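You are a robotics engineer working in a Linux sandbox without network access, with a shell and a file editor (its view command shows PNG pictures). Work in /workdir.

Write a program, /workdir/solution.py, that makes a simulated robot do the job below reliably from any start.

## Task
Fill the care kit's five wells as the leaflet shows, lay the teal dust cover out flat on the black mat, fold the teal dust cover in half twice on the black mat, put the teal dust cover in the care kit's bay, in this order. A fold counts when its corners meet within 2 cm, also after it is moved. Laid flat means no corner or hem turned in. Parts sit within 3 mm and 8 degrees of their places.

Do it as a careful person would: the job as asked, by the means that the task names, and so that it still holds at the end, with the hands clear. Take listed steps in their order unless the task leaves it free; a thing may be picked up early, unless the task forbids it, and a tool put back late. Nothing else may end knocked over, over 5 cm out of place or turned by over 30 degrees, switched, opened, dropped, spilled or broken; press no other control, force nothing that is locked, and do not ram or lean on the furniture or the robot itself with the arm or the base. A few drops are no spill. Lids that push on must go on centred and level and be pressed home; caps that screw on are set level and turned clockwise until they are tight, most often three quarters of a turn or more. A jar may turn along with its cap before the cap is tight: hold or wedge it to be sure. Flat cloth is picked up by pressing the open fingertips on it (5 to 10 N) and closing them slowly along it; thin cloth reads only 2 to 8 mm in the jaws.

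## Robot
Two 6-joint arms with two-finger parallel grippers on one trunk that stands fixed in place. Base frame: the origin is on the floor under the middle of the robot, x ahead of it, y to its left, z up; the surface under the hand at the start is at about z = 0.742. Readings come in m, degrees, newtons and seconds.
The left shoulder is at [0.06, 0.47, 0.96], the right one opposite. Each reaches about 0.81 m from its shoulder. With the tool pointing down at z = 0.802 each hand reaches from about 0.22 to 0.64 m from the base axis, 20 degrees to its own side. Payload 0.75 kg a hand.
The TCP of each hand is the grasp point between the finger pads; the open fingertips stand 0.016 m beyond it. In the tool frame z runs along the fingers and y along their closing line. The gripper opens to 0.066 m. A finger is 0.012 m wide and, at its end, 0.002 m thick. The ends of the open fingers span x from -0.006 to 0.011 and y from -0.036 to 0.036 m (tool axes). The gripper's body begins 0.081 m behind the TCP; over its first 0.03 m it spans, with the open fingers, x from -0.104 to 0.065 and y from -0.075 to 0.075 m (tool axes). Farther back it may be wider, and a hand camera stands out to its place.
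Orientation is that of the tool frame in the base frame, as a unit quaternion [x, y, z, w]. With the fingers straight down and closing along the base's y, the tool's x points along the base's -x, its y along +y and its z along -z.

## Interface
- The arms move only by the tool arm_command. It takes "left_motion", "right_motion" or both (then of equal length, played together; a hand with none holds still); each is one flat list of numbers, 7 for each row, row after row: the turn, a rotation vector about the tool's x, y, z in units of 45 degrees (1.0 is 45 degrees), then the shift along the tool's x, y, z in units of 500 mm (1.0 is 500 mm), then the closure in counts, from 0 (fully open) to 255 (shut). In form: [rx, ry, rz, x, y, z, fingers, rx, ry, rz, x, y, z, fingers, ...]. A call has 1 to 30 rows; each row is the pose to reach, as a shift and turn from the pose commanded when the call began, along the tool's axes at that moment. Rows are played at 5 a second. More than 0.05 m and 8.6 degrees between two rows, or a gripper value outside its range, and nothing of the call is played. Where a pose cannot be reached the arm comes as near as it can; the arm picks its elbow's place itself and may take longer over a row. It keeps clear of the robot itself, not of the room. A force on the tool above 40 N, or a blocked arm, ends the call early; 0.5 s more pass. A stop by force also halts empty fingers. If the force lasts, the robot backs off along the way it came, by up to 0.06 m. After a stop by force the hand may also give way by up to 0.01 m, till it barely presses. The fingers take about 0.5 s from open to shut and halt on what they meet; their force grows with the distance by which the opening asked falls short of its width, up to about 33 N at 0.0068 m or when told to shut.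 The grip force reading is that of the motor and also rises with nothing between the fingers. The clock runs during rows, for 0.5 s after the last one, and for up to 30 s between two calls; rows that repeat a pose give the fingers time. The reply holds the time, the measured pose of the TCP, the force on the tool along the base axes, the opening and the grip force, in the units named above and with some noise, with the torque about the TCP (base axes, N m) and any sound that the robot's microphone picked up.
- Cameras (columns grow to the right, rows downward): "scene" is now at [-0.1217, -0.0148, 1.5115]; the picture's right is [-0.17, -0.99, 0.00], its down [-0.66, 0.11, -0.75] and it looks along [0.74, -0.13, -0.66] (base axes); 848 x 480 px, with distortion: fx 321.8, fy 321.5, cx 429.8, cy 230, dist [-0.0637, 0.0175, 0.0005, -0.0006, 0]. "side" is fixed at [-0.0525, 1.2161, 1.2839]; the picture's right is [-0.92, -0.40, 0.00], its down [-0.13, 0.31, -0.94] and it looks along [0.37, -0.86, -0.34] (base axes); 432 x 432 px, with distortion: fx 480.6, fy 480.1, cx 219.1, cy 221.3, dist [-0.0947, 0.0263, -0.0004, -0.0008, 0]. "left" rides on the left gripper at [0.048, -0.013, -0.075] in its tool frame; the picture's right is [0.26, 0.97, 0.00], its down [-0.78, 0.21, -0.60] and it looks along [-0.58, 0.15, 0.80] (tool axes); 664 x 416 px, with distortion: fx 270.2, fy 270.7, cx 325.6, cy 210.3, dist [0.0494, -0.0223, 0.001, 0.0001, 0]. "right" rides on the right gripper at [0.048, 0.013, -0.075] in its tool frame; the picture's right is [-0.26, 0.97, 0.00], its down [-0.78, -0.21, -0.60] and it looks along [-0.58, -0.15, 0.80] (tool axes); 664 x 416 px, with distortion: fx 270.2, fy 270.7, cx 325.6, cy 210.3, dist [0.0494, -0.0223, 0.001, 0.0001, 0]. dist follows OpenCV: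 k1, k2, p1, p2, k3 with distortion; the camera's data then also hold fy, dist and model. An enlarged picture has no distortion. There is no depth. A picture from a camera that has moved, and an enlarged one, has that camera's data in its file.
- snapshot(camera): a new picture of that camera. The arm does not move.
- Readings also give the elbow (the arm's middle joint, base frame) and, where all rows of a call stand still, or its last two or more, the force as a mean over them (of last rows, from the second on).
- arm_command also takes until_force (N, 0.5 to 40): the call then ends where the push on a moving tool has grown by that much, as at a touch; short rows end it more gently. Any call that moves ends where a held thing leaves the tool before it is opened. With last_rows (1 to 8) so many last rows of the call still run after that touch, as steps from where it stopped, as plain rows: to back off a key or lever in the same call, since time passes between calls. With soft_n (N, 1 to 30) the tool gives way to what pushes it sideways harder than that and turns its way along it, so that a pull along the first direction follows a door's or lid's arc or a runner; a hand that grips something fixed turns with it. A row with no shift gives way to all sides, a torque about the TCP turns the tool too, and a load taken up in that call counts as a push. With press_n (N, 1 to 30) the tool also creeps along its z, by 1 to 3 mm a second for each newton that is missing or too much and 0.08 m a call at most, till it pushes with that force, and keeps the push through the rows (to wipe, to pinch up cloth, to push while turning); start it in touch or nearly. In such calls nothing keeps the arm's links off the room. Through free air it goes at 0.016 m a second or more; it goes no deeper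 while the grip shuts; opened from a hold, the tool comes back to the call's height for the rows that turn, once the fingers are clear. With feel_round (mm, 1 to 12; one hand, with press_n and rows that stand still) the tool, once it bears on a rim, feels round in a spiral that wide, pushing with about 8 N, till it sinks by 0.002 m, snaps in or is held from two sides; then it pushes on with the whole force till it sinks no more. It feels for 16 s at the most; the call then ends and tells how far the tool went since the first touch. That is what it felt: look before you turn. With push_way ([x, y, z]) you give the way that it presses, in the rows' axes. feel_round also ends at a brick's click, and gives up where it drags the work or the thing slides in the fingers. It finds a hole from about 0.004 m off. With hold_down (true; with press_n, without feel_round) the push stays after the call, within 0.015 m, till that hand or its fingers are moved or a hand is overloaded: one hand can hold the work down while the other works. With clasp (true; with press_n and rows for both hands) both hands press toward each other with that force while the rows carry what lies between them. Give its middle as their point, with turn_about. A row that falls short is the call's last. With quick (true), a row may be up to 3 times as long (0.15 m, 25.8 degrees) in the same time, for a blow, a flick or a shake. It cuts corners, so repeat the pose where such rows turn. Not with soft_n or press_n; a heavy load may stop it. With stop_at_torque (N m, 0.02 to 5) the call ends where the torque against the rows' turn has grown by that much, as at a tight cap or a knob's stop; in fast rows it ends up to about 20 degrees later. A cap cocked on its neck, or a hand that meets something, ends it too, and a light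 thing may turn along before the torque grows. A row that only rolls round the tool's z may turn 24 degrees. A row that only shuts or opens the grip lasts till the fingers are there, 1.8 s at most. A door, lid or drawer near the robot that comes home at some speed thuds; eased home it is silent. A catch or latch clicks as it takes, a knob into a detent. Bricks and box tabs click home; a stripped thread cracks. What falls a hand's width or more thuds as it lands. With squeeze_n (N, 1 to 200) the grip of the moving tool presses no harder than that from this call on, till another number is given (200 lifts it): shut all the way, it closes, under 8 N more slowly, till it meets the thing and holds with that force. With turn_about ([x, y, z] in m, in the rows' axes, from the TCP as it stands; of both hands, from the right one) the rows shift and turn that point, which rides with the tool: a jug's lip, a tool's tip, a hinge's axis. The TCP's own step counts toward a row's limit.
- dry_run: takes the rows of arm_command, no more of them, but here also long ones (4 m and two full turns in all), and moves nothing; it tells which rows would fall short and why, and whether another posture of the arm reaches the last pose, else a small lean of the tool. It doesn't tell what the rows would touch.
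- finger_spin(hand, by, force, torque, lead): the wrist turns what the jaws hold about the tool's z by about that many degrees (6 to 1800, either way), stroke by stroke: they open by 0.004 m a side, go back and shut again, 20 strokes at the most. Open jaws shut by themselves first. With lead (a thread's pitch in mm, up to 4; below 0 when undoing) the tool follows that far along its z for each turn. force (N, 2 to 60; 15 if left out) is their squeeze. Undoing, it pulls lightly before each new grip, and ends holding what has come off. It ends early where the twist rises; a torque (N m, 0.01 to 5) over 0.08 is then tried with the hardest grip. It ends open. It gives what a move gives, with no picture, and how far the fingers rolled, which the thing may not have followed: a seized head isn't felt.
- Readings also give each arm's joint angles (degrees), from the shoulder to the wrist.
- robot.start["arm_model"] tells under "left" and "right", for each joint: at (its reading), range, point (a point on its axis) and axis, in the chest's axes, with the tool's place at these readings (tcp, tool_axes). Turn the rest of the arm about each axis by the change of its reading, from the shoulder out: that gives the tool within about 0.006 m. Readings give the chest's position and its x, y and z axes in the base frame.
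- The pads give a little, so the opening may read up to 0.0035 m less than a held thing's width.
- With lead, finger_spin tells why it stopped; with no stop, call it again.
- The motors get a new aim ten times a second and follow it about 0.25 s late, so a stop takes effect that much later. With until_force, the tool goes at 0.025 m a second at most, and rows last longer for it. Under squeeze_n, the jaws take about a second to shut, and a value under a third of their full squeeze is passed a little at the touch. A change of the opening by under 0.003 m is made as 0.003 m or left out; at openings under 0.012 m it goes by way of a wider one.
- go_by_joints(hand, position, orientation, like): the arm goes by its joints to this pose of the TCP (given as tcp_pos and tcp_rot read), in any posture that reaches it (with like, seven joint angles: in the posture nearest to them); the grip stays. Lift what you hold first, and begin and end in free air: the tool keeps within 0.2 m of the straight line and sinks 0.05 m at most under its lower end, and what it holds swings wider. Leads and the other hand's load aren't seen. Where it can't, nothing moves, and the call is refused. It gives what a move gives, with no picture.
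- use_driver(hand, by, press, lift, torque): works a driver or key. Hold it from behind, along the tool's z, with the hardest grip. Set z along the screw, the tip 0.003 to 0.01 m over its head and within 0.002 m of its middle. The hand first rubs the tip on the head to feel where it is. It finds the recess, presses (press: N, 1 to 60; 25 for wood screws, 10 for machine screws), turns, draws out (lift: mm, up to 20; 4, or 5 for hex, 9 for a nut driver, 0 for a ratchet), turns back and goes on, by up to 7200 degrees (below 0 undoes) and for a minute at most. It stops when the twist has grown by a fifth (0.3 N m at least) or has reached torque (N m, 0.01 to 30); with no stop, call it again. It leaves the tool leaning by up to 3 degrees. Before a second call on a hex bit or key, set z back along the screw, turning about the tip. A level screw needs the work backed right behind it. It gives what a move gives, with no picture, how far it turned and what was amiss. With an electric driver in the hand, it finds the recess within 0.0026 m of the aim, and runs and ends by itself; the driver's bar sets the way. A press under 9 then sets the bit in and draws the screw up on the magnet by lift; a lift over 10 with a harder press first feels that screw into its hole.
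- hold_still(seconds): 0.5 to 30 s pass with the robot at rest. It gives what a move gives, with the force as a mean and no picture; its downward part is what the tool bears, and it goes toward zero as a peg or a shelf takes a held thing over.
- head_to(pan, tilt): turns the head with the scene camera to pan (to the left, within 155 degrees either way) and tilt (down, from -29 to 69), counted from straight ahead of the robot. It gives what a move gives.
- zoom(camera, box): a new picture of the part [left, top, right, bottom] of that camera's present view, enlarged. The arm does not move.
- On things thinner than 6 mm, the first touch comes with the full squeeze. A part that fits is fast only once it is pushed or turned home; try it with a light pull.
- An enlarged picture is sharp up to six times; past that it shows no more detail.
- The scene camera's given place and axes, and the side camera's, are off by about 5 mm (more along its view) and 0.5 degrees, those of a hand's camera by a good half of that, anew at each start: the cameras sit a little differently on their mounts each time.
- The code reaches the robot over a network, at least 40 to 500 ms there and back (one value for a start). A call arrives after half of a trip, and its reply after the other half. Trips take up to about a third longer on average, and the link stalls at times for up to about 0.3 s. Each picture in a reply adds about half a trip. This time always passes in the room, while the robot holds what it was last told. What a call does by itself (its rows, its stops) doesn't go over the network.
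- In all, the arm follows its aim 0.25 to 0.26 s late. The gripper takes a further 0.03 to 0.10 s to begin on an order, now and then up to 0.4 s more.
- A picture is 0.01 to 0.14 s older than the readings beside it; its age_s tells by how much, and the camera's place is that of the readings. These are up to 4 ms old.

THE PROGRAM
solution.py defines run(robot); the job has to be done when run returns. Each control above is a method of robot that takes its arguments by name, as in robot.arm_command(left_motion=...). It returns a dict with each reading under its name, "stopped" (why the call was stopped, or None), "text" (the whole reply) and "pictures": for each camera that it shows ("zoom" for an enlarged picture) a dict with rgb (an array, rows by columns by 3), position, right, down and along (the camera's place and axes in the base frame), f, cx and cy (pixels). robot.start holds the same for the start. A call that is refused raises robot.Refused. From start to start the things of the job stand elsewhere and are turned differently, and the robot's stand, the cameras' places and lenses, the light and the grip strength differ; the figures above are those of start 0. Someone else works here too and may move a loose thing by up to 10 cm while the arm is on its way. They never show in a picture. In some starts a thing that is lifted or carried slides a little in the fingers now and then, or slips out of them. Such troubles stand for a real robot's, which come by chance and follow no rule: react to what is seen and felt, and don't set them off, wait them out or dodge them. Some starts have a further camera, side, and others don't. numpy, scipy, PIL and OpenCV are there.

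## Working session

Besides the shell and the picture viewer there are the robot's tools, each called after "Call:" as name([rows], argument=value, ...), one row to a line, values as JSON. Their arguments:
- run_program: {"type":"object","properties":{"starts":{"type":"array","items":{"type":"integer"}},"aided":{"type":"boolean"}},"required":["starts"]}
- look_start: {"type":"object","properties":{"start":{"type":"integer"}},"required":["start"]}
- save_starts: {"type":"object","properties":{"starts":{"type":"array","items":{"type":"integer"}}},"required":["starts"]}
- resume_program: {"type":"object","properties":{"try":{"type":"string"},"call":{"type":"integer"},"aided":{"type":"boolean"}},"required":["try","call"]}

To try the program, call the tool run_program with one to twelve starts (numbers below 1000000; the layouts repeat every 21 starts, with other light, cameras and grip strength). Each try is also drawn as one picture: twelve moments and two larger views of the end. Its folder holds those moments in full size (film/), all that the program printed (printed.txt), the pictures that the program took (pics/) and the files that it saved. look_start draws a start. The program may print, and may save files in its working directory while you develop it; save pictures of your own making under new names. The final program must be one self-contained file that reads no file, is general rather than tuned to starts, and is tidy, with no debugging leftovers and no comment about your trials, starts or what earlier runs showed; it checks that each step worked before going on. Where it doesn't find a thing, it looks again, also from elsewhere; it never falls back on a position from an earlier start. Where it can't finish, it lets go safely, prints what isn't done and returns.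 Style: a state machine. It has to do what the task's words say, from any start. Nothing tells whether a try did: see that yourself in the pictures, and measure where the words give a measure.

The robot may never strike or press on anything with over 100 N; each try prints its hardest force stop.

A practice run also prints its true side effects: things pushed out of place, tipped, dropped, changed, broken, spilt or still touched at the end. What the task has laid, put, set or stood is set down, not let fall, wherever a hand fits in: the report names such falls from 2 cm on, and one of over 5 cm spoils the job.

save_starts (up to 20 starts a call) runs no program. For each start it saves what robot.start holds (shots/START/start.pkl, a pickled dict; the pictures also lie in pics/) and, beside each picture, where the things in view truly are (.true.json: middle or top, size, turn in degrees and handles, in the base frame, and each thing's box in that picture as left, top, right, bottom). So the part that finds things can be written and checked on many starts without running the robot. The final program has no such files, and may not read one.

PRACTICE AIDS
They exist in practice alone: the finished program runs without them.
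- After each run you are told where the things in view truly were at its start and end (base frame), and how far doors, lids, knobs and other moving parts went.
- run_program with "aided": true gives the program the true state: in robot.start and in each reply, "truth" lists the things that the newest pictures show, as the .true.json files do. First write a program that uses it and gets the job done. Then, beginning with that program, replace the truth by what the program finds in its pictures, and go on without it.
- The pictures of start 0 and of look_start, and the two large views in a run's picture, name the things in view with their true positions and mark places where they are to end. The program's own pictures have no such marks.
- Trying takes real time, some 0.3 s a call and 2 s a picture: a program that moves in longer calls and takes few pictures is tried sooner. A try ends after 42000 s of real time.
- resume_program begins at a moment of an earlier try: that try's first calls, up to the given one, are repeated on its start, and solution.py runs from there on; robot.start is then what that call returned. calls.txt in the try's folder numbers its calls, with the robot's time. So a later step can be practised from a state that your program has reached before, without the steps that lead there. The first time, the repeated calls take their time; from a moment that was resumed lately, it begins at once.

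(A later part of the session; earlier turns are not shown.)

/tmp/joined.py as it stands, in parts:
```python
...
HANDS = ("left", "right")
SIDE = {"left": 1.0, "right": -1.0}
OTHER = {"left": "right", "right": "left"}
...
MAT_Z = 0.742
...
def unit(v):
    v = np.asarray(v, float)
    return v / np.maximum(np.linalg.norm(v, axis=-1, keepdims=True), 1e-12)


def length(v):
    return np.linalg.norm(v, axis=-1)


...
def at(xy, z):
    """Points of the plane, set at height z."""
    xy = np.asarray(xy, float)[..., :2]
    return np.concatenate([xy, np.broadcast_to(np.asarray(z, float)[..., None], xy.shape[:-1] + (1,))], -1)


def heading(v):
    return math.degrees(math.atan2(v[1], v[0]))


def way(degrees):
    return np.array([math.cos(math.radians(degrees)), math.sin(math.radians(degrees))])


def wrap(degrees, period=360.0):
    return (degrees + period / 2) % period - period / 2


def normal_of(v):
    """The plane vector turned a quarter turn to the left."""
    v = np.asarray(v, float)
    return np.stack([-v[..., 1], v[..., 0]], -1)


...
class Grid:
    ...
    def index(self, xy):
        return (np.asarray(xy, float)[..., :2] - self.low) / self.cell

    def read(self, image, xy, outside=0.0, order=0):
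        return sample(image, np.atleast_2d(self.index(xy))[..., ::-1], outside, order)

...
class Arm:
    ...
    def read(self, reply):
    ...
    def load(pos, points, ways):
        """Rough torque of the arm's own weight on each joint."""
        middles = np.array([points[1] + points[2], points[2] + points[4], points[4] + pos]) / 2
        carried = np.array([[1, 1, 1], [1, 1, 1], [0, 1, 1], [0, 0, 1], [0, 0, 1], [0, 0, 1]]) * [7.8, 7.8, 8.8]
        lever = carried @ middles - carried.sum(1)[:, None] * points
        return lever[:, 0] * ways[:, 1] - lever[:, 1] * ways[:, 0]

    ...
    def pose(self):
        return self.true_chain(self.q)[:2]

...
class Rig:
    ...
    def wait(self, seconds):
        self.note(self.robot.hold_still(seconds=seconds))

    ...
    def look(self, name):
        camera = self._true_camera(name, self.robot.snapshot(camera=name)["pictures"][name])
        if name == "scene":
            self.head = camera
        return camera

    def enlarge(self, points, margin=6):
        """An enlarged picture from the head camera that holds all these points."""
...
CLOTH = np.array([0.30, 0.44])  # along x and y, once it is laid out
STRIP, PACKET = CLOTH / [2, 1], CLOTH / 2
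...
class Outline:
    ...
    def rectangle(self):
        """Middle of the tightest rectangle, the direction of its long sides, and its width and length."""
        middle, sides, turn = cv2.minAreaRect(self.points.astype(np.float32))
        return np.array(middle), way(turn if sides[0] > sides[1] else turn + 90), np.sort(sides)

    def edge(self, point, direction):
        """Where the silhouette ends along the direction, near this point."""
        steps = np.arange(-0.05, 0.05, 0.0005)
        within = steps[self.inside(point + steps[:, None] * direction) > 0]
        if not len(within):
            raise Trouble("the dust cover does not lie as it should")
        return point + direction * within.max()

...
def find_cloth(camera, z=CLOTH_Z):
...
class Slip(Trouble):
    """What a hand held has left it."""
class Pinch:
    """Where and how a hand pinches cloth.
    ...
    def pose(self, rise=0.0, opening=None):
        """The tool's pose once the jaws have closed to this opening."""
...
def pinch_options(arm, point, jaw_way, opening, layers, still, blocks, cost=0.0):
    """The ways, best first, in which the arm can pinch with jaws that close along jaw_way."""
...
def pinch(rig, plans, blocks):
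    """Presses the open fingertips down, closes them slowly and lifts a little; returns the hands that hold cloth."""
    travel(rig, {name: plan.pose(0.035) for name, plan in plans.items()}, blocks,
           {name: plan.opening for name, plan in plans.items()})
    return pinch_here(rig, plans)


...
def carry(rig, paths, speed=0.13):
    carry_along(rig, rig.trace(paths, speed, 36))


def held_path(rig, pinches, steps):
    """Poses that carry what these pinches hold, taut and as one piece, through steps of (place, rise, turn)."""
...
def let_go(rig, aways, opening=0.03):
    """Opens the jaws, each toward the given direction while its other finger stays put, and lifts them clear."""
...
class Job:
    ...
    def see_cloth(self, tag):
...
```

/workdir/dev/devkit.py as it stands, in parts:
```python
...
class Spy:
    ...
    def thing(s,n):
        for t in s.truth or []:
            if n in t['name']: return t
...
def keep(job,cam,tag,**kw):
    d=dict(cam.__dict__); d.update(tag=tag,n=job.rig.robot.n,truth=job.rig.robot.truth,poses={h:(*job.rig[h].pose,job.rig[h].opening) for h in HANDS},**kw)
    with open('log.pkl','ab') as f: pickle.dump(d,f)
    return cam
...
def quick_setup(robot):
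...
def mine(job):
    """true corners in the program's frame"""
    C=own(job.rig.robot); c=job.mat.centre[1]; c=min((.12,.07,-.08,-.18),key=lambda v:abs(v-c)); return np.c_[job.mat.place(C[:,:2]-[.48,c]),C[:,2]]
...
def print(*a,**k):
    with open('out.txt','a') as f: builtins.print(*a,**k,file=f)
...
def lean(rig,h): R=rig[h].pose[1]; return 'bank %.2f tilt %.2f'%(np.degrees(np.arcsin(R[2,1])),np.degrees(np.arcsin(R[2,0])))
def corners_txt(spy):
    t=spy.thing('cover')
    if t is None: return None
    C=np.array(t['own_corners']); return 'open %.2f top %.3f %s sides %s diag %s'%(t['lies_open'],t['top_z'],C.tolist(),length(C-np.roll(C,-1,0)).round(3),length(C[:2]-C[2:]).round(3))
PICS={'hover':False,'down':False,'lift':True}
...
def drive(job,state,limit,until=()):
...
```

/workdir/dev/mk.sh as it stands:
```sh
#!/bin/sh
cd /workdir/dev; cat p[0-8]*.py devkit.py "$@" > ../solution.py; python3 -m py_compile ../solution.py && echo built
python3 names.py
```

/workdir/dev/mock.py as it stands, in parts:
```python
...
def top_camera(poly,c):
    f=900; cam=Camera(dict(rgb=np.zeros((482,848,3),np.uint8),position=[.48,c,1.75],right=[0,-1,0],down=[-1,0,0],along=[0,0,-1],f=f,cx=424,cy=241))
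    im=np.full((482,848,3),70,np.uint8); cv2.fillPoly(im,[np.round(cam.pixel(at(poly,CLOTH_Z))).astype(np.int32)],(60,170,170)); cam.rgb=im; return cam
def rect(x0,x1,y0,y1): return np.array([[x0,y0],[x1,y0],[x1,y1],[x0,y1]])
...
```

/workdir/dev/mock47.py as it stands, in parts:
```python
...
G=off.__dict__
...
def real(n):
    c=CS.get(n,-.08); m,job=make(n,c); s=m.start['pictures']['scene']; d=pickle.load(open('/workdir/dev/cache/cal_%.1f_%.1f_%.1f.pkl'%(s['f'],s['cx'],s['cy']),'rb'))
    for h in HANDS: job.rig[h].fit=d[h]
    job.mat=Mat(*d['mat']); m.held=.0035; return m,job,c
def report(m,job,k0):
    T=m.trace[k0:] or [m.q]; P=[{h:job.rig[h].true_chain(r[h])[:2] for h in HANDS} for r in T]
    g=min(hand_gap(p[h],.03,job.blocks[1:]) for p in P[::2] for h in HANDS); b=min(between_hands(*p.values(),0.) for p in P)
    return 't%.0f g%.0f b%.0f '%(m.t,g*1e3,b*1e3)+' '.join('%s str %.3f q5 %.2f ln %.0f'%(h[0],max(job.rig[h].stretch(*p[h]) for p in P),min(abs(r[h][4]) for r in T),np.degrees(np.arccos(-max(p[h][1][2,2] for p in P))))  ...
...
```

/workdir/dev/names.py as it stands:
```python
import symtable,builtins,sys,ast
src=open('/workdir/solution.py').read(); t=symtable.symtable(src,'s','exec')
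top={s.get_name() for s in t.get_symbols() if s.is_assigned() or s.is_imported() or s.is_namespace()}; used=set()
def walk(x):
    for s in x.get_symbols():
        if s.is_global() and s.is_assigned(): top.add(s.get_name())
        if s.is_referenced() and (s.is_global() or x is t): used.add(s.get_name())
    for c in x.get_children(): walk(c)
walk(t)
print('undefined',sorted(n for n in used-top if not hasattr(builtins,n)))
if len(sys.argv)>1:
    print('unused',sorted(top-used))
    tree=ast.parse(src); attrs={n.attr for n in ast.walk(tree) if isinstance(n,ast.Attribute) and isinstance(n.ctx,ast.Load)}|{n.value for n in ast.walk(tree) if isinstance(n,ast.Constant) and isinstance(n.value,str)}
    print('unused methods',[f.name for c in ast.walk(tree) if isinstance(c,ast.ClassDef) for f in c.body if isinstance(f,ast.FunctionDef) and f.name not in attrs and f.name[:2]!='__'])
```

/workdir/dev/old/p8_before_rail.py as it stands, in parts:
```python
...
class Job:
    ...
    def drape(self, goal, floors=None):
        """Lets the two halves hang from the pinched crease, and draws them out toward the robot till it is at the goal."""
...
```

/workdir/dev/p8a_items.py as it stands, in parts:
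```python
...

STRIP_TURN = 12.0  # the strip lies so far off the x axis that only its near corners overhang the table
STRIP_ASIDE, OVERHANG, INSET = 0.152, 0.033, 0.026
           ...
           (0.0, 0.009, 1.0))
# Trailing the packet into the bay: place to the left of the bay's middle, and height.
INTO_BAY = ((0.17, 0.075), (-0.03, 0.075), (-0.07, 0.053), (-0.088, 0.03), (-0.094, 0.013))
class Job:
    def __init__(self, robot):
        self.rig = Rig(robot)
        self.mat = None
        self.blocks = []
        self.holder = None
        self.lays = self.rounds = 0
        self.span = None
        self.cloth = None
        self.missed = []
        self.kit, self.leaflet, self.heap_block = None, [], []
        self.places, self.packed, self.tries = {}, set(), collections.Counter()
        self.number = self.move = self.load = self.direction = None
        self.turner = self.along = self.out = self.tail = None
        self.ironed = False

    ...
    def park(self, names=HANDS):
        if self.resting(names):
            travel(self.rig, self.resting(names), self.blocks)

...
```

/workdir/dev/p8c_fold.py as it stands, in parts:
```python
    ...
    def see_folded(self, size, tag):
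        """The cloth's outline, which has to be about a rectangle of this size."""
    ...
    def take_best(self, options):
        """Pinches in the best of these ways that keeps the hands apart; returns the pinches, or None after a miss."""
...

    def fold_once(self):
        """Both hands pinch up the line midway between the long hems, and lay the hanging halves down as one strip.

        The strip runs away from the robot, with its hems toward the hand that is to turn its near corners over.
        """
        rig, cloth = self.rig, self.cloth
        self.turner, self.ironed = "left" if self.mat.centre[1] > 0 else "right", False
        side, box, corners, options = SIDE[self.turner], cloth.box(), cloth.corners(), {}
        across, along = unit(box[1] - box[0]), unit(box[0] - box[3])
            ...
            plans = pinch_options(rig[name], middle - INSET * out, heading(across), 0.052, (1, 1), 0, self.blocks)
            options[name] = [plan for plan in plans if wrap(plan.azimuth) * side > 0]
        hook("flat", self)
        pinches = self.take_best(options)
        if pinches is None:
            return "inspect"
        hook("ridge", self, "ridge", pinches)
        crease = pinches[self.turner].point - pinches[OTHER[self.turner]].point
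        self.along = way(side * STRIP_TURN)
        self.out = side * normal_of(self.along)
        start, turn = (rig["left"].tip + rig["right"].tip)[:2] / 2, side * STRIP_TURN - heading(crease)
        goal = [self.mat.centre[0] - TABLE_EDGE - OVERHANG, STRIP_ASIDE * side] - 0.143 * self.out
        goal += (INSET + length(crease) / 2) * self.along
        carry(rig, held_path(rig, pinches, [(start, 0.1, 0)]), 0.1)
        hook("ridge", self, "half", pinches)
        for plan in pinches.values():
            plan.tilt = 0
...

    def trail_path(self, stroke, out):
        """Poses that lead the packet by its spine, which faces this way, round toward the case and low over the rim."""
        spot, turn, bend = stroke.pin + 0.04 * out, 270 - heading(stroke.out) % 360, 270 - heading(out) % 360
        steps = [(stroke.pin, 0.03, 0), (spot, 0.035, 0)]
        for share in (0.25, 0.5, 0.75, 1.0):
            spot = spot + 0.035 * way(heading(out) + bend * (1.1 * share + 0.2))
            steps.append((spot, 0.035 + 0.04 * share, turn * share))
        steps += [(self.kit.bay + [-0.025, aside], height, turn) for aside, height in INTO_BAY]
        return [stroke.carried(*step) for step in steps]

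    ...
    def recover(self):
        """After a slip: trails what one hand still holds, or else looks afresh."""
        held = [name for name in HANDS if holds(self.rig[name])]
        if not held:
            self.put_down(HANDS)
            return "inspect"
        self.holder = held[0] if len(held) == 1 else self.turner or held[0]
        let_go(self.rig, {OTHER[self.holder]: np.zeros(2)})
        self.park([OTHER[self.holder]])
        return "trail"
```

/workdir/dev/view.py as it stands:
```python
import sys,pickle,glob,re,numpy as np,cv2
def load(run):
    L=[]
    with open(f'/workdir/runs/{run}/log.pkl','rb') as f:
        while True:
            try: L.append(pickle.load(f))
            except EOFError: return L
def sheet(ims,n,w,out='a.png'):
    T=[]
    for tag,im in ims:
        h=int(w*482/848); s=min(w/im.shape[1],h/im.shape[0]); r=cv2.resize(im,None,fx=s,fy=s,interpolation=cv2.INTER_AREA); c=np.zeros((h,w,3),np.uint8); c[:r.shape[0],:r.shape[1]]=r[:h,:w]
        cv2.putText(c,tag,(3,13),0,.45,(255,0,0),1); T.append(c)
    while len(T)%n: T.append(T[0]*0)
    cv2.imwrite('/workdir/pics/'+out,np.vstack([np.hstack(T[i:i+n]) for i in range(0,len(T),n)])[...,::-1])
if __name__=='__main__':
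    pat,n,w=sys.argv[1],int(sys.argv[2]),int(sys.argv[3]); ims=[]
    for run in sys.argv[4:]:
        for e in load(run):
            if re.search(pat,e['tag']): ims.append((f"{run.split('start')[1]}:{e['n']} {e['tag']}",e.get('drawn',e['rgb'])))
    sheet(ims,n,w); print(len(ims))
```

```bash
cd /workdir/dev && cp p8c_fold.py old_p8c_X3.txt && python3 - <<'E'
s=open('p8c_fold.py').read()
a=s.index('    def fold_once'); b=s.index('    def trail_path')
new='''    def drape(self, pinches, goal, turn, toward, hang):
        """Lifts the ridge between two pinches till both halves hang, turns it, and lays them down toward the goal."""
        rig, scale = self.rig, hang / 0.15
        start = (rig["left"].tip + rig["right"].tip)[:2] / 2
        carry(rig, held_path(rig, pinches, [(start, 0.1, 0)]), 0.1)
        hook("ridge", self, "half", pinches)
        run = [(goal - left * scale * toward, 0.008 + (rise - 0.008) * scale, turn) for left, rise in DRAPE]
        carry(rig, held_path(rig, pinches, [(start, hang + 0.03, 0), ((start + run[0][0]) / 2, hang + 0.03, turn / 2),
                                            (run[0][0], hang + 0.025, turn)]), 0.11)
        rig.wait(0.6)
        hook("pairs", self, "hanging")
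        carry(rig, held_path(rig, pinches, run), 0.08)
        hook("pairs", self, "laid")
        let_go(rig, dict.fromkeys(HANDS, toward), 0.04)

    def fold_once(self):
        """Both hands pinch up the line midway between the long hems, and lay the halves down with their hems toward the robot."""
        rig, cloth = self.rig, self.cloth
        self.far, self.ironed = "left" if self.mat.centre[1] > 0 else "right", False
        side, box, corners, options = SIDE[self.far], cloth.box(), cloth.corners(), {}
        across, along = unit(box[1] - box[0]), unit(box[0] - box[3])
        for name, ends in zip(HANDS, (corners[:2], corners[:1:-1])):
            out = SIDE[name] * along
            hems = [cloth.edge(end - 0.06 * out, sign * across) for end, sign in zip(ends, (-1, 1))]
            middle = cloth.edge(np.mean(hems, 0) + 0.06 * out, out)
            plans = pinch_options(rig[name], middle - INSET * out, heading(across), 0.052, (1, 1), 0, self.blocks)
            options[name] = list(itertools.islice(plans, 3))
        hook("flat", self)
        pinches = self.take_best(options)
        if pinches is None:
            return "inspect"
        hook("ridge", self, "ridge", pinches)
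        turn = 90 + side * STRIP_TURN - heading(pinches["left"].point - pinches["right"].point)
        self.drape(pinches, CREASE_AT * [1, side], turn, way(side * STRIP_TURN), CLOTH[0] / 2)
        return "fold_twice"

    def fold_twice(self):
        """One hand pinches the strip's closed edge at its middle, the other the lower hem opposite; then they drape it."""
        rig, cloth, far, near = self.rig, self.see_folded(STRIP, "strip"), self.far, OTHER[self.far]
        middle, along, sides = cloth.rectangle()
        along = along * np.sign(along[1])
        out, points = normal_of(along), []
        for sign in (-1, 1):
            ends = [cloth.edge(middle + 0.04 * sign * out + end * sides[1] / 2 * along, end * along) for end in (-1, 1)]
            points.append(cloth.edge(np.mean(ends, 0) + 0.03 * sign * out, sign * out))
        hook("strip", self, along, out, points)
        pinches = {name: Pinch(point, heading(-out), tilt, 0.052, layers) for name, point, tilt, layers in (
            (far, points[0] + CREASE_INSET * out, 0, (2, 2)), (near, points[1] - HEM_INSET * out, HEM_TILT, (1, 1)))}
        if not pinch(rig, {far: pinches[far]}, self.blocks):
            raise Slip("the fingers missed the strip's closed edge")
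        carry(rig, {far: [pinches[far].pose(0.018, 0.0)]})
        hook("tent", self, pinches)
        if not pinch(rig, {near: pinches[near]}, self.blocks):
            raise Slip("the fingers missed the strip's hem")
        hook("ridge", self, "ridge2", pinches)
        turn = wrap(90 - heading(pinches["left"].point - pinches["right"].point))
        self.drape(pinches, SPINE_AT, turn, way(180), CLOTH[1] / 2)
        return "stow"

'''
open('p8c_fold.py','w').write(s[:a]+new+s[b:])
s=open('p8a_items.py').read()
a=s.index('STRIP_TURN ='); b=s.index('# Trailing the packet')
new='''STRIP_TURN = 12.0  # the strip lies so far off the y axis that both hands reach its middle
CREASE_AT, SPINE_AT = np.array([0.48, 0.1]), np.array([0.33, 0.0])
INSET, CREASE_INSET, HEM_INSET, HEM_TILT = 0.026, 0.01, 0.007, 28
# Laying down cloth that hangs by 0.15 m: how far the hands have still to go, and their height.
DRAPE = ((0.225, 0.16), (0.215, 0.143), (0.185, 0.127), (0.14, 0.105), (0.09, 0.072), (0.049, 0.034), (0.03, 0.014), (0.02, 0.01),
         (0.0, 0.008))
'''
s=s[:a]+new+s[b:]
s=s.replace("self.turner = self.along = self.out = self.tail = None","self.far = self.tail = None")
open('p8a_items.py','w').write(s)
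E
sed -i 's/self.turner or held\[0\]/self.far or held[0]/' p8c_fold.py
cat > hooksm.py <<'E'
_hook=hook
def hook(*a):
    try: hook1(*a)
    except Trouble as e: print('hook',e)
    except Exception:
        import traceback; print(traceback.format_exc())
def seen(job): return job.rig.robot.thing('cover') is not None
def four(job):
    """near-left(top), far-left(bottom), near-right, far-right"""
    return mine(job)[job.order]
def I(a): return (np.asarray(a)*1e3).round().astype(int).tolist()
def ws(job): return [round(job.rig[h].opening*1e3,1) for h in (job.far,OTHER[job.far])]
def ctx(job): return dict(far=getattr(job,'far',None),mat=(job.mat.centre,job.mat.turn),C=four(job) if seen(job) and hasattr(job,'order') else None)
def around(p,dx,dy,zs): return np.array([[p[0]+a,p[1]+b,z] for a in(-dx,dx) for b in(-dy,dy) for z in zs])
def ridge_frame(job):
    rig=job.rig
    if job.second:
        H,O=rig[OTHER[job.far]].tip,rig[job.far].tip; e=unit((H-O)[:2]); return H,e,-normal_of(e)
    L,R=rig['left'].tip,rig['right'].tip; e=unit((L-R)[:2]); return (L+R)/2,e,-normal_of(e)
def hook1(kind,*a):
    job=JOB; rig=job.rig
    if kind=='flat':
        C=mine(job); job.order=[int(np.argmax(C[:,:2]@v)) for v in ((-1,1),(1,1),(-1,-1),(1,-1))]; job.second=False; C=four(job)
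        print('F flat z',I(C[:,2]-MAT_Z),'sides',I(length(C[[0,2,0,1]]-C[[1,3,2,3]])))
    elif kind in('ridge','pairs'):
        tag=a[1]+('2' if job.second and a[1][-1]!='2' else ''); m=(rig['left'].tip+rig['right'].tip)/2
        if tag in('ridge','half','hanging','laid'): rig.look('scene')
        elif tag=='hanging2': keep(job,rig.enlarge(around(m,.04,.13,(m[2]+.02,m[2]-.25))),tag,**ctx(job))
        elif tag=='laid2': rig.look('scene')
        else:
            keep(job,rig.enlarge(around(m,.12,.25,(MAT_Z,m[2]))),tag,**ctx(job)); keep(job,rig.look(OTHER[job.far]),tag+'H',**ctx(job))
        o,e,n=ridge_frame(job); C=four(job)
        print('F %-8s'%tag,'ridge-wise',I((C[:,:2]-o[:2])@e),'cross',I((C[:,:2]-o[:2])@n),'z',I(C[:,2]-MAT_Z),ws(job))
    elif kind=='strip':
        _,along,out,P=a; job.second=True; C=four(job); job.frame=(P[1],out,along)
        print('F strip    out',I((C[:,:2]-P[1])@out),'along',I((C[:,:2]-P[1])@along),'z',I(C[:,2]-MAT_Z),'width',I((P[1]-P[0])@out),'skew',I((P[1]-P[0])@along),P[0].round(3))
        keep(job,rig.enlarge(around((P[0]+P[1])/2,.09,.07,(MAT_Z,))),'middle',P=P,**ctx(job))
    elif kind=='tent':
        P=a[1]; h=OTHER[job.far]; o,out,along=job.frame
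        keep(job,rig.enlarge(around(o-.06*out,.09,.08,(MAT_Z,MAT_Z+.02))),'tent',**ctx(job)); C=four(job)
        print('F tent     out',I((C[:,:2]-o)@out),'along',I((C[:,:2]-o)@along),ws(job))
    elif kind in('hover','down','shut','lift'):
        _,P=a
        if getattr(job,'second',0):
            for h,p in P.items():
                tag=kind+('O' if h==job.far else 'H'); keep(job,rig.look(h),tag,**ctx(job))
                if kind!='hover': print('   ',tag,'off',I(rig[h].pose[0]-p.pose(.035*(kind=='lift'),None if kind=='down' else 0)[0]),'w %.1f'%(rig[h].opening*1e3),lean(rig,h))
    elif kind=='stack':
        tag=a[1]; job.second=False
        if tag=='laid': keep(job,rig.look('right'),'laid')
        C=four(job); c=C.mean(0); gap=length(C[:,None]-C[None]).max(); plan=length(C[:,None,:2]-C[None,:,:2]).max()
        print('F %-8s'%tag,I(C-at(c,MAT_Z)),'GAP %.0f plan %.0f'%(gap*1e3,plan*1e3),'' if tag=='mat' else 'from bay %s'%I(c[:2]-job.kit.bay))
        if gap<.08 and tag!='laid': keep(job,rig.enlarge(around(c,.06,.09,(MAT_Z,))),'stack'+tag,**ctx(job))
    elif kind=='stroke':
        _,S,tag=a
        for n,s in S.items():
            if tag=='down': print('  STROKE',n,s.corner,'out %.0f az %.0f tilt %d steep %.0f'%(heading(s.out),s.azimuth,s.tilt,np.degrees(s.steepest)))
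            if tag=='shut': keep(job,rig.look(n),'scoop'); print('    shut tip',I(rig[n].tip-at(s.pin,MAT_Z)),'w %.1f'%(rig[n].opening*1e3))
    elif kind=='see':
        _,cam,tag=a; keep(job,cam,tag,**ctx(job)); print('SEE',tag,rig.robot.n,corners_txt(rig.robot),'area',job.cloth and round(job.cloth.area,4))
        if tag in('packet','strip'): print('   rect',job.cloth.rectangle())
        if tag=='inspect': job.second=False
    else: _hook(kind,*a)
E
cat > exp51.py <<'E'
def run(robot):
    global JOB
    spy,job,rig=quick_setup(robot); JOB=job; PICS.clear(); job.far=None
    job.park(); job.see_cloth('inspect')
    if drive(job,'fold_once',spy.t+200,('stow','recover','inspect'))=='stow':
        job.park(); job.see_cloth('packet'); hook('stack',job,'mat')
E
cat > mock52.py <<'E'
from mock47 import *
exec(sys.argv[2],G)
for n in eval(sys.argv[1]):
    m,job,c=real(n); print('=====',n,c,job.mat.centre); x,y=job.mat.centre
    job.cloth=find_cloth(top_camera(rect(x-.165,x+.135,y-.215,y+.225),c)); state='fold_once'
    def see(tag):
        s=SIDE[job.far]
        if tag=='strip': t=G['CREASE_AT']*[1,s]; e=way(180+s*G['STRIP_TURN']); n=normal_of(e)*.22; e=e*.148
        else: t=G['SPINE_AT']; e=way(0)*.215; n=way(90)*.075
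        return find_cloth(top_camera(np.array([t+n,t-n,t-n+e,t+n+e]),c))
    job.see_cloth=see
    while state:
        try:
            k0=len(m.trace); s0=state; state=getattr(job,state)(); print('  ',s0,report(m,job,k0))
        except Trouble as e: print('  ',s0,'TROUBLE',e); break
        except Exception: traceback.print_exc(limit=-4); break
E
./mk.sh hooksm.py exp51.py; timeout 400 python3 mock52.py "[4,0,2]" "pass"
```

```text
built
undefined []
===== 4 -0.08 [ 0.4824 -0.0839]
   fold_once t32 g60 b100 l str 0.586 q5 1.06 ln 10 r str 0.479 q5 0.73 ln 3
   fold_twice t86 g35 b8 l str 0.585 q5 0.38 ln 56 r str 0.583 q5 0.69 ln 50
   stow t122 g56 b25 l str 0.409 q5 0.55 ln 28 r str 0.556 q5 0.70 ln 23
===== 0 0.12 [0.4804 0.1259]
   fold_once t33 g71 b100 l str 0.461 q5 0.73 ln 3 r str 0.585 q5 1.12 ln 10
   fold_twice t87 g7 b6 l str 0.584 q5 0.69 ln 50 r str 0.585 q5 0.40 ln 56
   stow t129 g35 b25 l str 0.491 q5 1.10 ln 0 r str 0.553 q5 0.57 ln 28
===== 2 -0.18 [ 0.4753 -0.1775]
   fold_once t33 g47 b100 l str 0.588 q5 0.85 ln 22 r str 0.453 q5 0.74 ln 4
   fold_twice t89 g35 b7 l str 0.584 q5 0.38 ln 59 r str 0.585 q5 0.68 ln 50
   stow t125 g56 b24 l str 0.411 q5 0.54 ln 28 r str 0.556 q5 0.70 ln 23
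```

```bash
cd /workdir/dev && python3 - <<'E'
s=open('p8c_fold.py').read()
s=s.replace("rig, scale = self.rig, hang / 0.15\n","rig, more = self.rig, (hang - 0.15) / 0.16\n")
s=s.replace("(goal - left * scale * toward, 0.008 + (rise - 0.008) * scale, turn)","(goal - (left + 0.8 * more * rise) * toward, rise + more * (rise - 0.008), turn)")
open('p8c_fold.py','w').write(s)
E
sed -i 's/np.array(\[0.33, 0.0\])/np.array([0.32, 0.0])/' p8a_items.py; ./mk.sh hooksm.py exp51.py; grep -n "STATE" ../runs/086_start4/out.txt | head -12; ls ../runs/086_start4/*.pkl | head -30
```

```text
built
undefined []
4:== STATE inspect 13 t 39
7:== STATE pick_up 14 t 39
12:== STATE trail 20 t 61
13:== STATE take_tail 23 t 73
20:== STATE lay_out 29 t 92
30:== STATE inspect 42 t 118
41:== STATE lay_out 49 t 147
48:== STATE inspect 59 t 169
52:== STATE smooth 61 t 174
54:== STATE fold_once 67 t 193
68:== STATE take_corner 80 t 232
77:== STATE fold_twice 92 t 249
../runs/086_start4/ckpt_107.pkl
../runs/086_start4/ckpt_110.pkl
../runs/086_start4/ckpt_111.pkl
../runs/086_start4/ckpt_116.pkl
../runs/086_start4/ckpt_119.pkl
../runs/086_start4/ckpt_123.pkl
../runs/086_start4/ckpt_125.pkl
../runs/086_start4/ckpt_13.pkl
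../runs/086_start4/ckpt_130.pkl
../runs/086_start4/ckpt_133.pkl
../runs/086_start4/ckpt_139.pkl
../runs/086_start4/ckpt_14.pkl
../runs/086_start4/ckpt_147.pkl
../runs/086_start4/ckpt_152.pkl
../runs/086_start4/ckpt_155.pkl
../runs/086_start4/ckpt_161.pkl
../runs/086_start4/ckpt_175.pkl
../runs/086_start4/ckpt_188.pkl
../runs/086_start4/ckpt_20.pkl
../runs/086_start4/ckpt_201.pkl
../runs/086_start4/ckpt_217.pkl
../runs/086_start4/ckpt_227.pkl
../runs/086_start4/ckpt_23.pkl
../runs/086_start4/ckpt_235.pkl
../runs/086_start4/ckpt_243.pkl
../runs/086_start4/ckpt_245.pkl
../runs/086_start4/ckpt_250.pkl
../runs/086_start4/ckpt_253.pkl
../runs/086_start4/ckpt_29.pkl
../runs/086_start4/ckpt_42.pkl
```

Call:
resume_program(try="086_start4", call=61, aided=true)

```text
start 4: the program ran to its end; ended at 275 s after 46 calls; force stops 0; side effects: kit taps on the floor; kit cover is still touched; picture: runs/100_start4/film.png
truly, at the start (base frame, m): small grease tub middle [0.618, 0.352, 0.764], turned -72.0 degrees; oil dropper bottle middle [0.356, 0.219, 0.789], turned 28.0 degrees; spare tap tube middle [0.398, 0.281, 0.784], turned -112.0 degrees; push grease gun middle [0.501, 0.252, 0.789], turned -107.0 degrees; fuse vial middle [0.628, 0.201, 0.768], turned 5.0 degrees; teal dust cover middle [0.516, -0.122, 0.766], its own corners [[0.553, -0.078, 0.743], [0.619, -0.152, 0.745], [0.474, -0.091, 0.777], [0.375, -0.097, 0.743]], 18% lying open; black mat top [0.48, -0.08, 0.742], turned -90.0 degrees; care kit's bay top [0.515, -0.475, 0.744], turned -90.0 degrees
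truly, at the end (base frame, m): small grease tub middle [0.62, 0.398, 0.764], turned -79.0 degrees; oil dropper bottle middle [0.356, 0.434, 0.757], turned -2.0 degrees; spare tap tube middle [0.739, 0.539, 0.011], turned 90.0 degrees; push grease gun middle [0.4, 0.461, 0.754], turned 166.0 degrees; fuse vial middle [0.634, 0.243, 0.748], turned -9.0 degrees; teal dust cover middle [0.413, -0.081, 0.746], its own corners [[0.382, 0.132, 0.746], [0.378, 0.125, 0.746], [0.303, -0.262, 0.75], [0.303, -0.269, 0.748]], 47% lying open; black mat top [0.48, -0.08, 0.742], turned -90.0 degrees; care kit's bay top [0.515, -0.475, 0.744], turned -90.0 degrees; care kit leaflet middle [0.805, -0.076, 0.873], turned -93.0 degrees; care kit case middle [0.482, -0.475, 0.757], turned -90.0 degrees
```

```bash
cd /workdir/dev && cat ../runs/100_start4/out.txt | cut -c1-220; python3 view.py 'strip|middle|tent|O$|H$|ridge2' 3 1500 100_start4
```

```text
resumed from (np.float64(0.0), '/workdir/runs/091_start4/ckpt_65.pkl')
SEE inspect 66 open 0.99 top 0.757 [[0.622, 0.138, 0.753], [0.309, 0.133, 0.743], [0.327, -0.304, 0.745], [0.636, -0.295, 0.743]] sides [0.313 0.437 0.309 0.433] diag [0.531 0.539] area 0.1371
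== STATE fold_once 66 t 175
F flat z [1, 11, 3, 1] sides [313, 309, 437, 433]
   [stopped] 69 stopped in row 2 (right hand): the held thing left the tool; the commanded pose is now the measured one
   [stopped] 70 stopped in row 10 (right hand): the held thing left the tool; the commanded pose is now the measured one
F ridge    ridge-wise [223, 222, -214, -213] cross [-138, 134, -136, 135] z [2, 5, 4, 1] [2.2, 1.9]
F half     ridge-wise [223, 224, -214, -208] cross [-95, 76, -92, 95] z [2, 1, 2, 1] [2.2, 1.9]
F hanging  ridge-wise [222, 224, -210, -208] cross [17, 21, -16, -5] z [42, 49, 29, 32] [1.9, 1.9]
F laid     ridge-wise [224, 225, -212, -210] cross [-142, -135, -142, -140] z [4, 4, 9, 3] [1.9, 1.9]
== STATE fold_twice 83 t 220
SEE strip 90 open 0.51 top 0.763 [[0.39, 0.151, 0.746], [0.384, 0.152, 0.746], [0.291, -0.273, 0.752], [0.294, -0.273, 0.745]] sides [0.006 0.435 0.008 0.435] diag [0.435 0.434] area 0.0695
   rect (array([ 0.4165, -0.0832]), array([0.2216, 0.9751]), array([0.173 , 0.4397]))
F strip    out [-5, -11, -8, -11] along [220, 220, -215, -214] z [4, 4, 10, 3] width 160 skew 1 [ 0.488 -0.102]
    downO off [-1, -1, -1] w 52.1 bank -0.24 tilt 0.21
    shutO off [0, 1, -1] w 6.5 bank 0.17 tilt -0.21
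    liftO off [-2, 0, -1] w 6.2 bank -0.03 tilt 0.04
F tent     out [-14, -18, -18, -19] along [203, 215, -202, -208] [6.2, 40.5]
    downH off [0, 0, -1] w 52.4 bank -0.07 tilt -28.06
    shutH off [-1, 1, -2] w 0.0 bank 0.07 tilt -27.62
    liftH off [1, 0, -1] w 0.0 bank 0.10 tilt -27.76
SLIP the fingers missed the strip's hem
== END recover 111 274.1
11
```

View /workdir/pics/a.png

```text
read_image /workdir/pics/a.png failed: ret.returncode=1, ret.stderr=b'convert: the picture is 4500x3408 pixels; each side may be at most 4096\n'
```

```bash
cd /workdir/dev && cat view.py; python3 view.py 'strip|middle|tent|O$|H$|ridge2' 3 660 100_start4
```

```text
import sys,pickle,glob,re,numpy as np,cv2
def load(run):
    L=[]
    with open(f'/workdir/runs/{run}/log.pkl','rb') as f:
        while True:
            try: L.append(pickle.load(f))
            except EOFError: return L
def sheet(ims,n,w,out='a.png'):
    T=[]
    for tag,im in ims:
        h=int(w*482/848); s=min(w/im.shape[1],h/im.shape[0]); r=cv2.resize(im,None,fx=s,fy=s,interpolation=cv2.INTER_AREA); c=np.zeros((h,w,3),np.uint8); c[:r.shape[0],:r.shape[1]]=r[:h,:w]
        cv2.putText(c,tag,(3,13),0,.45,(255,0,0),1); T.append(c)
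    while len(T)%n: T.append(T[0]*0)
    cv2.imwrite('/workdir/pics/'+out,np.vstack([np.hstack(T[i:i+n]) for i in range(0,len(T),n)])[...,::-1])
if __name__=='__main__':
    pat,n,w=sys.argv[1],int(sys.argv[2]),int(sys.argv[3]); ims=[]
    for run in sys.argv[4:]:
        for e in load(run):
            if re.search(pat,e['tag']): ims.append((f"{run.split('start')[1]}:{e['n']} {e['tag']}",e.get('drawn',e['rgb'])))
    sheet(ims,n,w); print(len(ims))
11
```

View /workdir/pics/a.png

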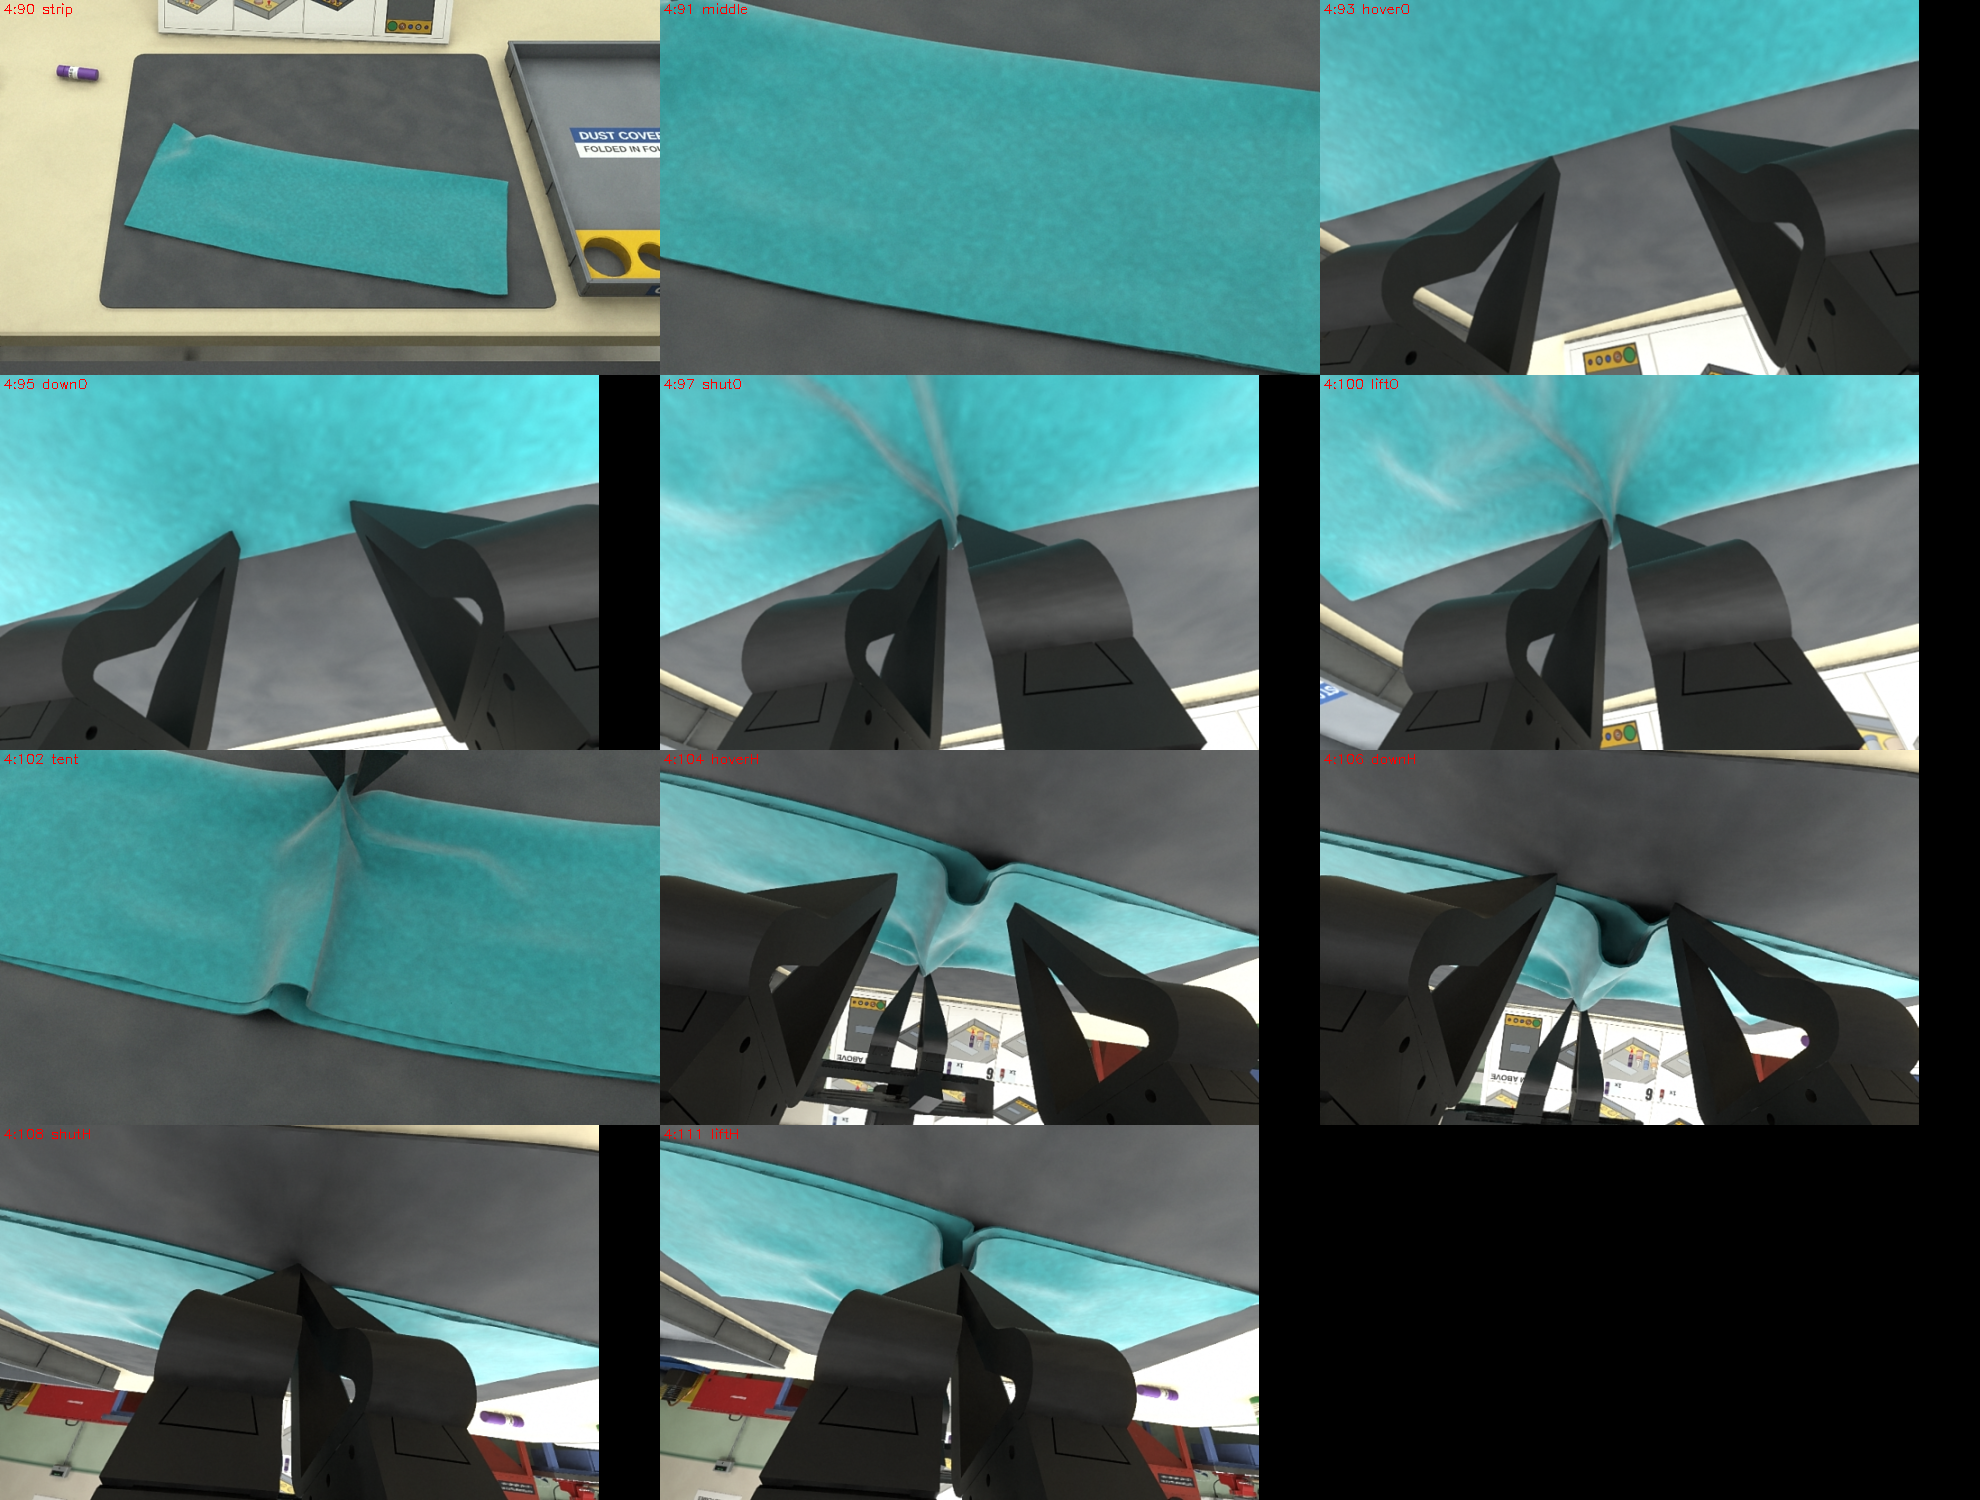

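```bash
cd /workdir/dev && python3 - <<'E'
s=open('p8c_fold.py').read()
s=s.replace('''        hook("tent", self, pinches)
''','''        hook("tent", self, pinches)
        tent = find_cloth(rig.enlarge(at([points[1] + a * along + b * out for a in (-0.1, 0.1) for b in (-0.08, 0.04)], MAT_Z)))
        hem = np.mean([tent.edge(points[1] + aside * along, out) for aside in (-0.04, -0.032, 0.032, 0.04)], 0)
        hook("note", "hem moved", (hem - points[1]) @ out)
        pinches[near].point = hem - HEM_INSET * out
''')
open('p8c_fold.py','w').write(s)
E
./mk.sh hooksm.py exp51.py
```

```text
built
undefined []
```

Call:
resume_program(try="086_start4", call=61, aided=true)

```text
start 4: the program ran to its end; ended at 203 s after 10 calls; force stops 0; side effects: kit taps on the floor; picture: runs/101_start4/film.png
truly, at the start (base frame, m): small grease tub middle [0.618, 0.352, 0.764], turned -72.0 degrees; oil dropper bottle middle [0.356, 0.219, 0.789], turned 28.0 degrees; spare tap tube middle [0.398, 0.281, 0.784], turned -112.0 degrees; push grease gun middle [0.501, 0.252, 0.789], turned -107.0 degrees; fuse vial middle [0.628, 0.201, 0.768], turned 5.0 degrees; teal dust cover middle [0.516, -0.122, 0.766], its own corners [[0.553, -0.078, 0.743], [0.619, -0.152, 0.745], [0.474, -0.091, 0.777], [0.375, -0.097, 0.743]], 18% lying open; black mat top [0.48, -0.08, 0.742], turned -90.0 degrees; care kit's bay top [0.515, -0.475, 0.744], turned -90.0 degrees
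truly, at the end (base frame, m): small grease tub middle [0.62, 0.398, 0.764], turned -79.0 degrees; oil dropper bottle middle [0.356, 0.434, 0.757], turned -2.0 degrees; push grease gun middle [0.4, 0.461, 0.754], turned 166.0 degrees; fuse vial middle [0.634, 0.243, 0.748], turned -9.0 degrees; teal dust cover middle [0.474, -0.081, 0.744], its own corners [[0.6, 0.144, 0.751], [0.333, 0.137, 0.744], [0.326, -0.301, 0.745], [0.638, -0.29, 0.743]], 94% lying open; black mat top [0.48, -0.08, 0.742], turned -90.0 degrees; care kit's bay top [0.515, -0.475, 0.744], turned -90.0 degrees; care kit case middle [0.482, -0.475, 0.757], turned -90.0 degrees; care kit leaflet middle [0.805, -0.076, 0.873], turned -93.0 degrees
```

```bash
cd /workdir/dev && grep -v stopped ../runs/101_start4/out.txt | cut -c1-220; python3 view.py 'tent|H$|2$|packet|stack' 3 660 101_start4
```

```text
resumed from (np.float64(0.0), '/workdir/runs/091_start4/ckpt_65.pkl')
SEE inspect 66 open 0.99 top 0.757 [[0.622, 0.138, 0.753], [0.309, 0.133, 0.743], [0.327, -0.304, 0.745], [0.636, -0.295, 0.743]] sides [0.313 0.437 0.309 0.433] diag [0.531 0.539] area 0.1371
== STATE fold_once 66 t 175
F flat z [1, 11, 3, 1] sides [313, 309, 437, 433]
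a pinch missed the dust cover
== END inspect 75 202.9Traceback (most recent call last):
  File "/workdir/dev/view.py", line 20, in <module>
    sheet(ims,n,w); print(len(ims))
    ~~~~~^^^^^^^^^
  File "/workdir/dev/view.py", line 14, in sheet
    cv2.imwrite('/workdir/pics/'+out,np.vstack([np.hstack(T[i:i+n]) for i in range(0,len(T),n)])[...,::-1])
                                     ~~~~~~~~~^^^^^^^^^^^^^^^^^^^^^^^^^^^^^^^^^^^^^^^^^^^^^^^^^^
    return _nx.concatenate(arrs, 0, dtype=dtype, casting=casting)
           ~~~~~~~~~~~~~~~^^^^^^^^^^^^^^^^^^^^^^^^^^^^^^^^^^^^^^^
ValueError: need at least one array to concatenate
```

```bash
cd /workdir/dev && cat ../runs/101_start4/out.txt | cut -c1-200; tail -12 ../runs/101_start4/calls.txt | cut -c1-260; echo; sed -n 66,73p ../runs/100_start4/calls.txt | cut -c1-260; python3 - <<'E'
import pickle,numpy as np
np.set_printoptions(precision=3,suppress=True,linewidth=200)
for r in ('100','101'):
    f=open(f'/workdir/runs/{r}_start4/joints.pkl','rb')
    for k in range(9):
        try: d=pickle.load(f)
        except EOFError: break
        print(r,d['n'],d['ok'],d['moved'],d['left'][2],d['right'][2],np.degrees(d['right'][1]).round(1))
E
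```

```text
resumed from (np.float64(0.0), '/workdir/runs/091_start4/ckpt_65.pkl')
SEE inspect 66 open 0.99 top 0.757 [[0.622, 0.138, 0.753], [0.309, 0.133, 0.743], [0.327, -0.304, 0.745], [0.636, -0.295, 0.743]] sides [0.313 0.437 0.309 0.433] diag [0.531 0.539] area 0.1371
== STATE fold_once 66 t 175
F flat z [1, 11, 3, 1] sides [313, 309, 437, 433]
   [stopped] 69 stopped in row 3 (right hand): the held thing left the tool; the commanded pose is now the measured one
a pinch missed the dust cover
== END inspect 75 202.9
60 174.4 s arm_command
61 174.9 s zoom
62 181.4 s zoom
63 187.1 s arm_command
64 189.4 s arm_command
65 191.2 s arm_command
66 195.0 s arm_command
67 196.1 s arm_command
68 197.9 s arm_command
69 199.3 s arm_command
70 201.1 s arm_command
71 202.9 s arm_command

66 196.0 s arm_command
67 197.9 s arm_command
68 199.2 s arm_command
69 200.9 s arm_command
70 201.5 s snapshot
71 203.6 s arm_command
72 204.1 s snapshot
73 208.5 s arm_command
100 67 True ['left', 'right'] [ 3.9 -3.   5. ] [5.2 3.3 4.5] [ 26.8  36.   89.8  -3.   53.9 -62. ]
100 68 True ['left', 'right'] [ 4.8 -5.8  9.9] [ 5.9  2.8 12.9] [ 26.8  39.8  90.4  -3.   49.2 -62. ]
100 69 False ['left', 'right'] [-7.4  6.3  0.4] [-6.6 -4.   1.4] [ 26.7  39.8  90.4  -2.9  49.4 -62. ]
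100 70 False ['left', 'right'] [-8.8  6.4 -0.1] [-6.6 -3.1  0.6] [ 26.8  39.8  90.4  -2.9  49.2 -62.1]
100 71 True ['left', 'right'] [-10.8   8.6   3.6] [-1.7 -1.5  1.7] [ 26.8  39.8  90.4  -3.   49.2 -62. ]
100 72 True ['left', 'right'] [-9.7  9.1  2.7] [-2.  -1.   2.4] [ 26.8  39.8  90.4  -3.   49.3 -62. ]
100 73 True ['left', 'right'] [-1.8  0.8 -8.8] [ 3.9  3.3 -7.4] [ 26.6  35.8  90.4  -2.9  53.2 -62.3]
100 75 True ['left', 'right'] [ 4.7 -5.9 -7.4] [-4.1 -1.6 -9.4] [ 26.5  28.9  88.7  -2.9  62.1 -62.3]
100 77 True ['left', 'right'] [ 10.3 -15.   -0.5] [ 9.  12.4  0.8] [ 57.4  -7.6 124.3  -2.6  63.  -17.9]
101 67 True ['left', 'right'] [ 3.8 -3.   5. ] [5.2 3.2 4.6] [ 26.8  35.9  90.   -3.   53.6 -62. ]
101 68 True ['left', 'right'] [ 4.1 -5.1  8.8] [ 4.8  2.5 12.2] [ 26.7  39.8  90.5  -2.9  49.2 -62. ]
101 69 False ['left', 'right'] [-9.6  8.1  0.7] [-8.  -4.   1.4] [ 26.8  39.7  90.5  -3.   49.4 -61.9]
101 70 True ['left', 'right'] [ 12.9 -12.9   4.8] [-2.3 -1.2  2.4] [ 26.7  39.7  90.5  -2.7  49.2 -62.5]
101 71 True ['left', 'right'] [ 13.  -11.4   5.4] [-2.5 -0.2  2.6] [ 26.7  39.7  90.5  -2.7  49.2 -62.5]
101 72 True ['left', 'right'] [ 5.7 -4.7 -7.7] [-2.2 -0.6 -8.8] [ 26.7  36.   90.4  -3.1  53.4 -62.2]
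101 73 True ['left'] [0.7 1.  5.4] [-2.4 -1.1 -8.2] [ 26.6  35.8  90.4  -3.1  53.6 -62.2]
101 74 True ['left', 'right'] [ 20.  -18.7  -7.6] [ 6.4  2.3 -6.9] [ 26.6  35.8  90.4  -3.2  53.8 -62.2]
101 75 True ['left', 'right'] [-2.2  0.9 -8.8] [-3.8 -1.4 -8. ] [ 26.4  29.4  88.7  -2.9  61.9 -62.5]
```

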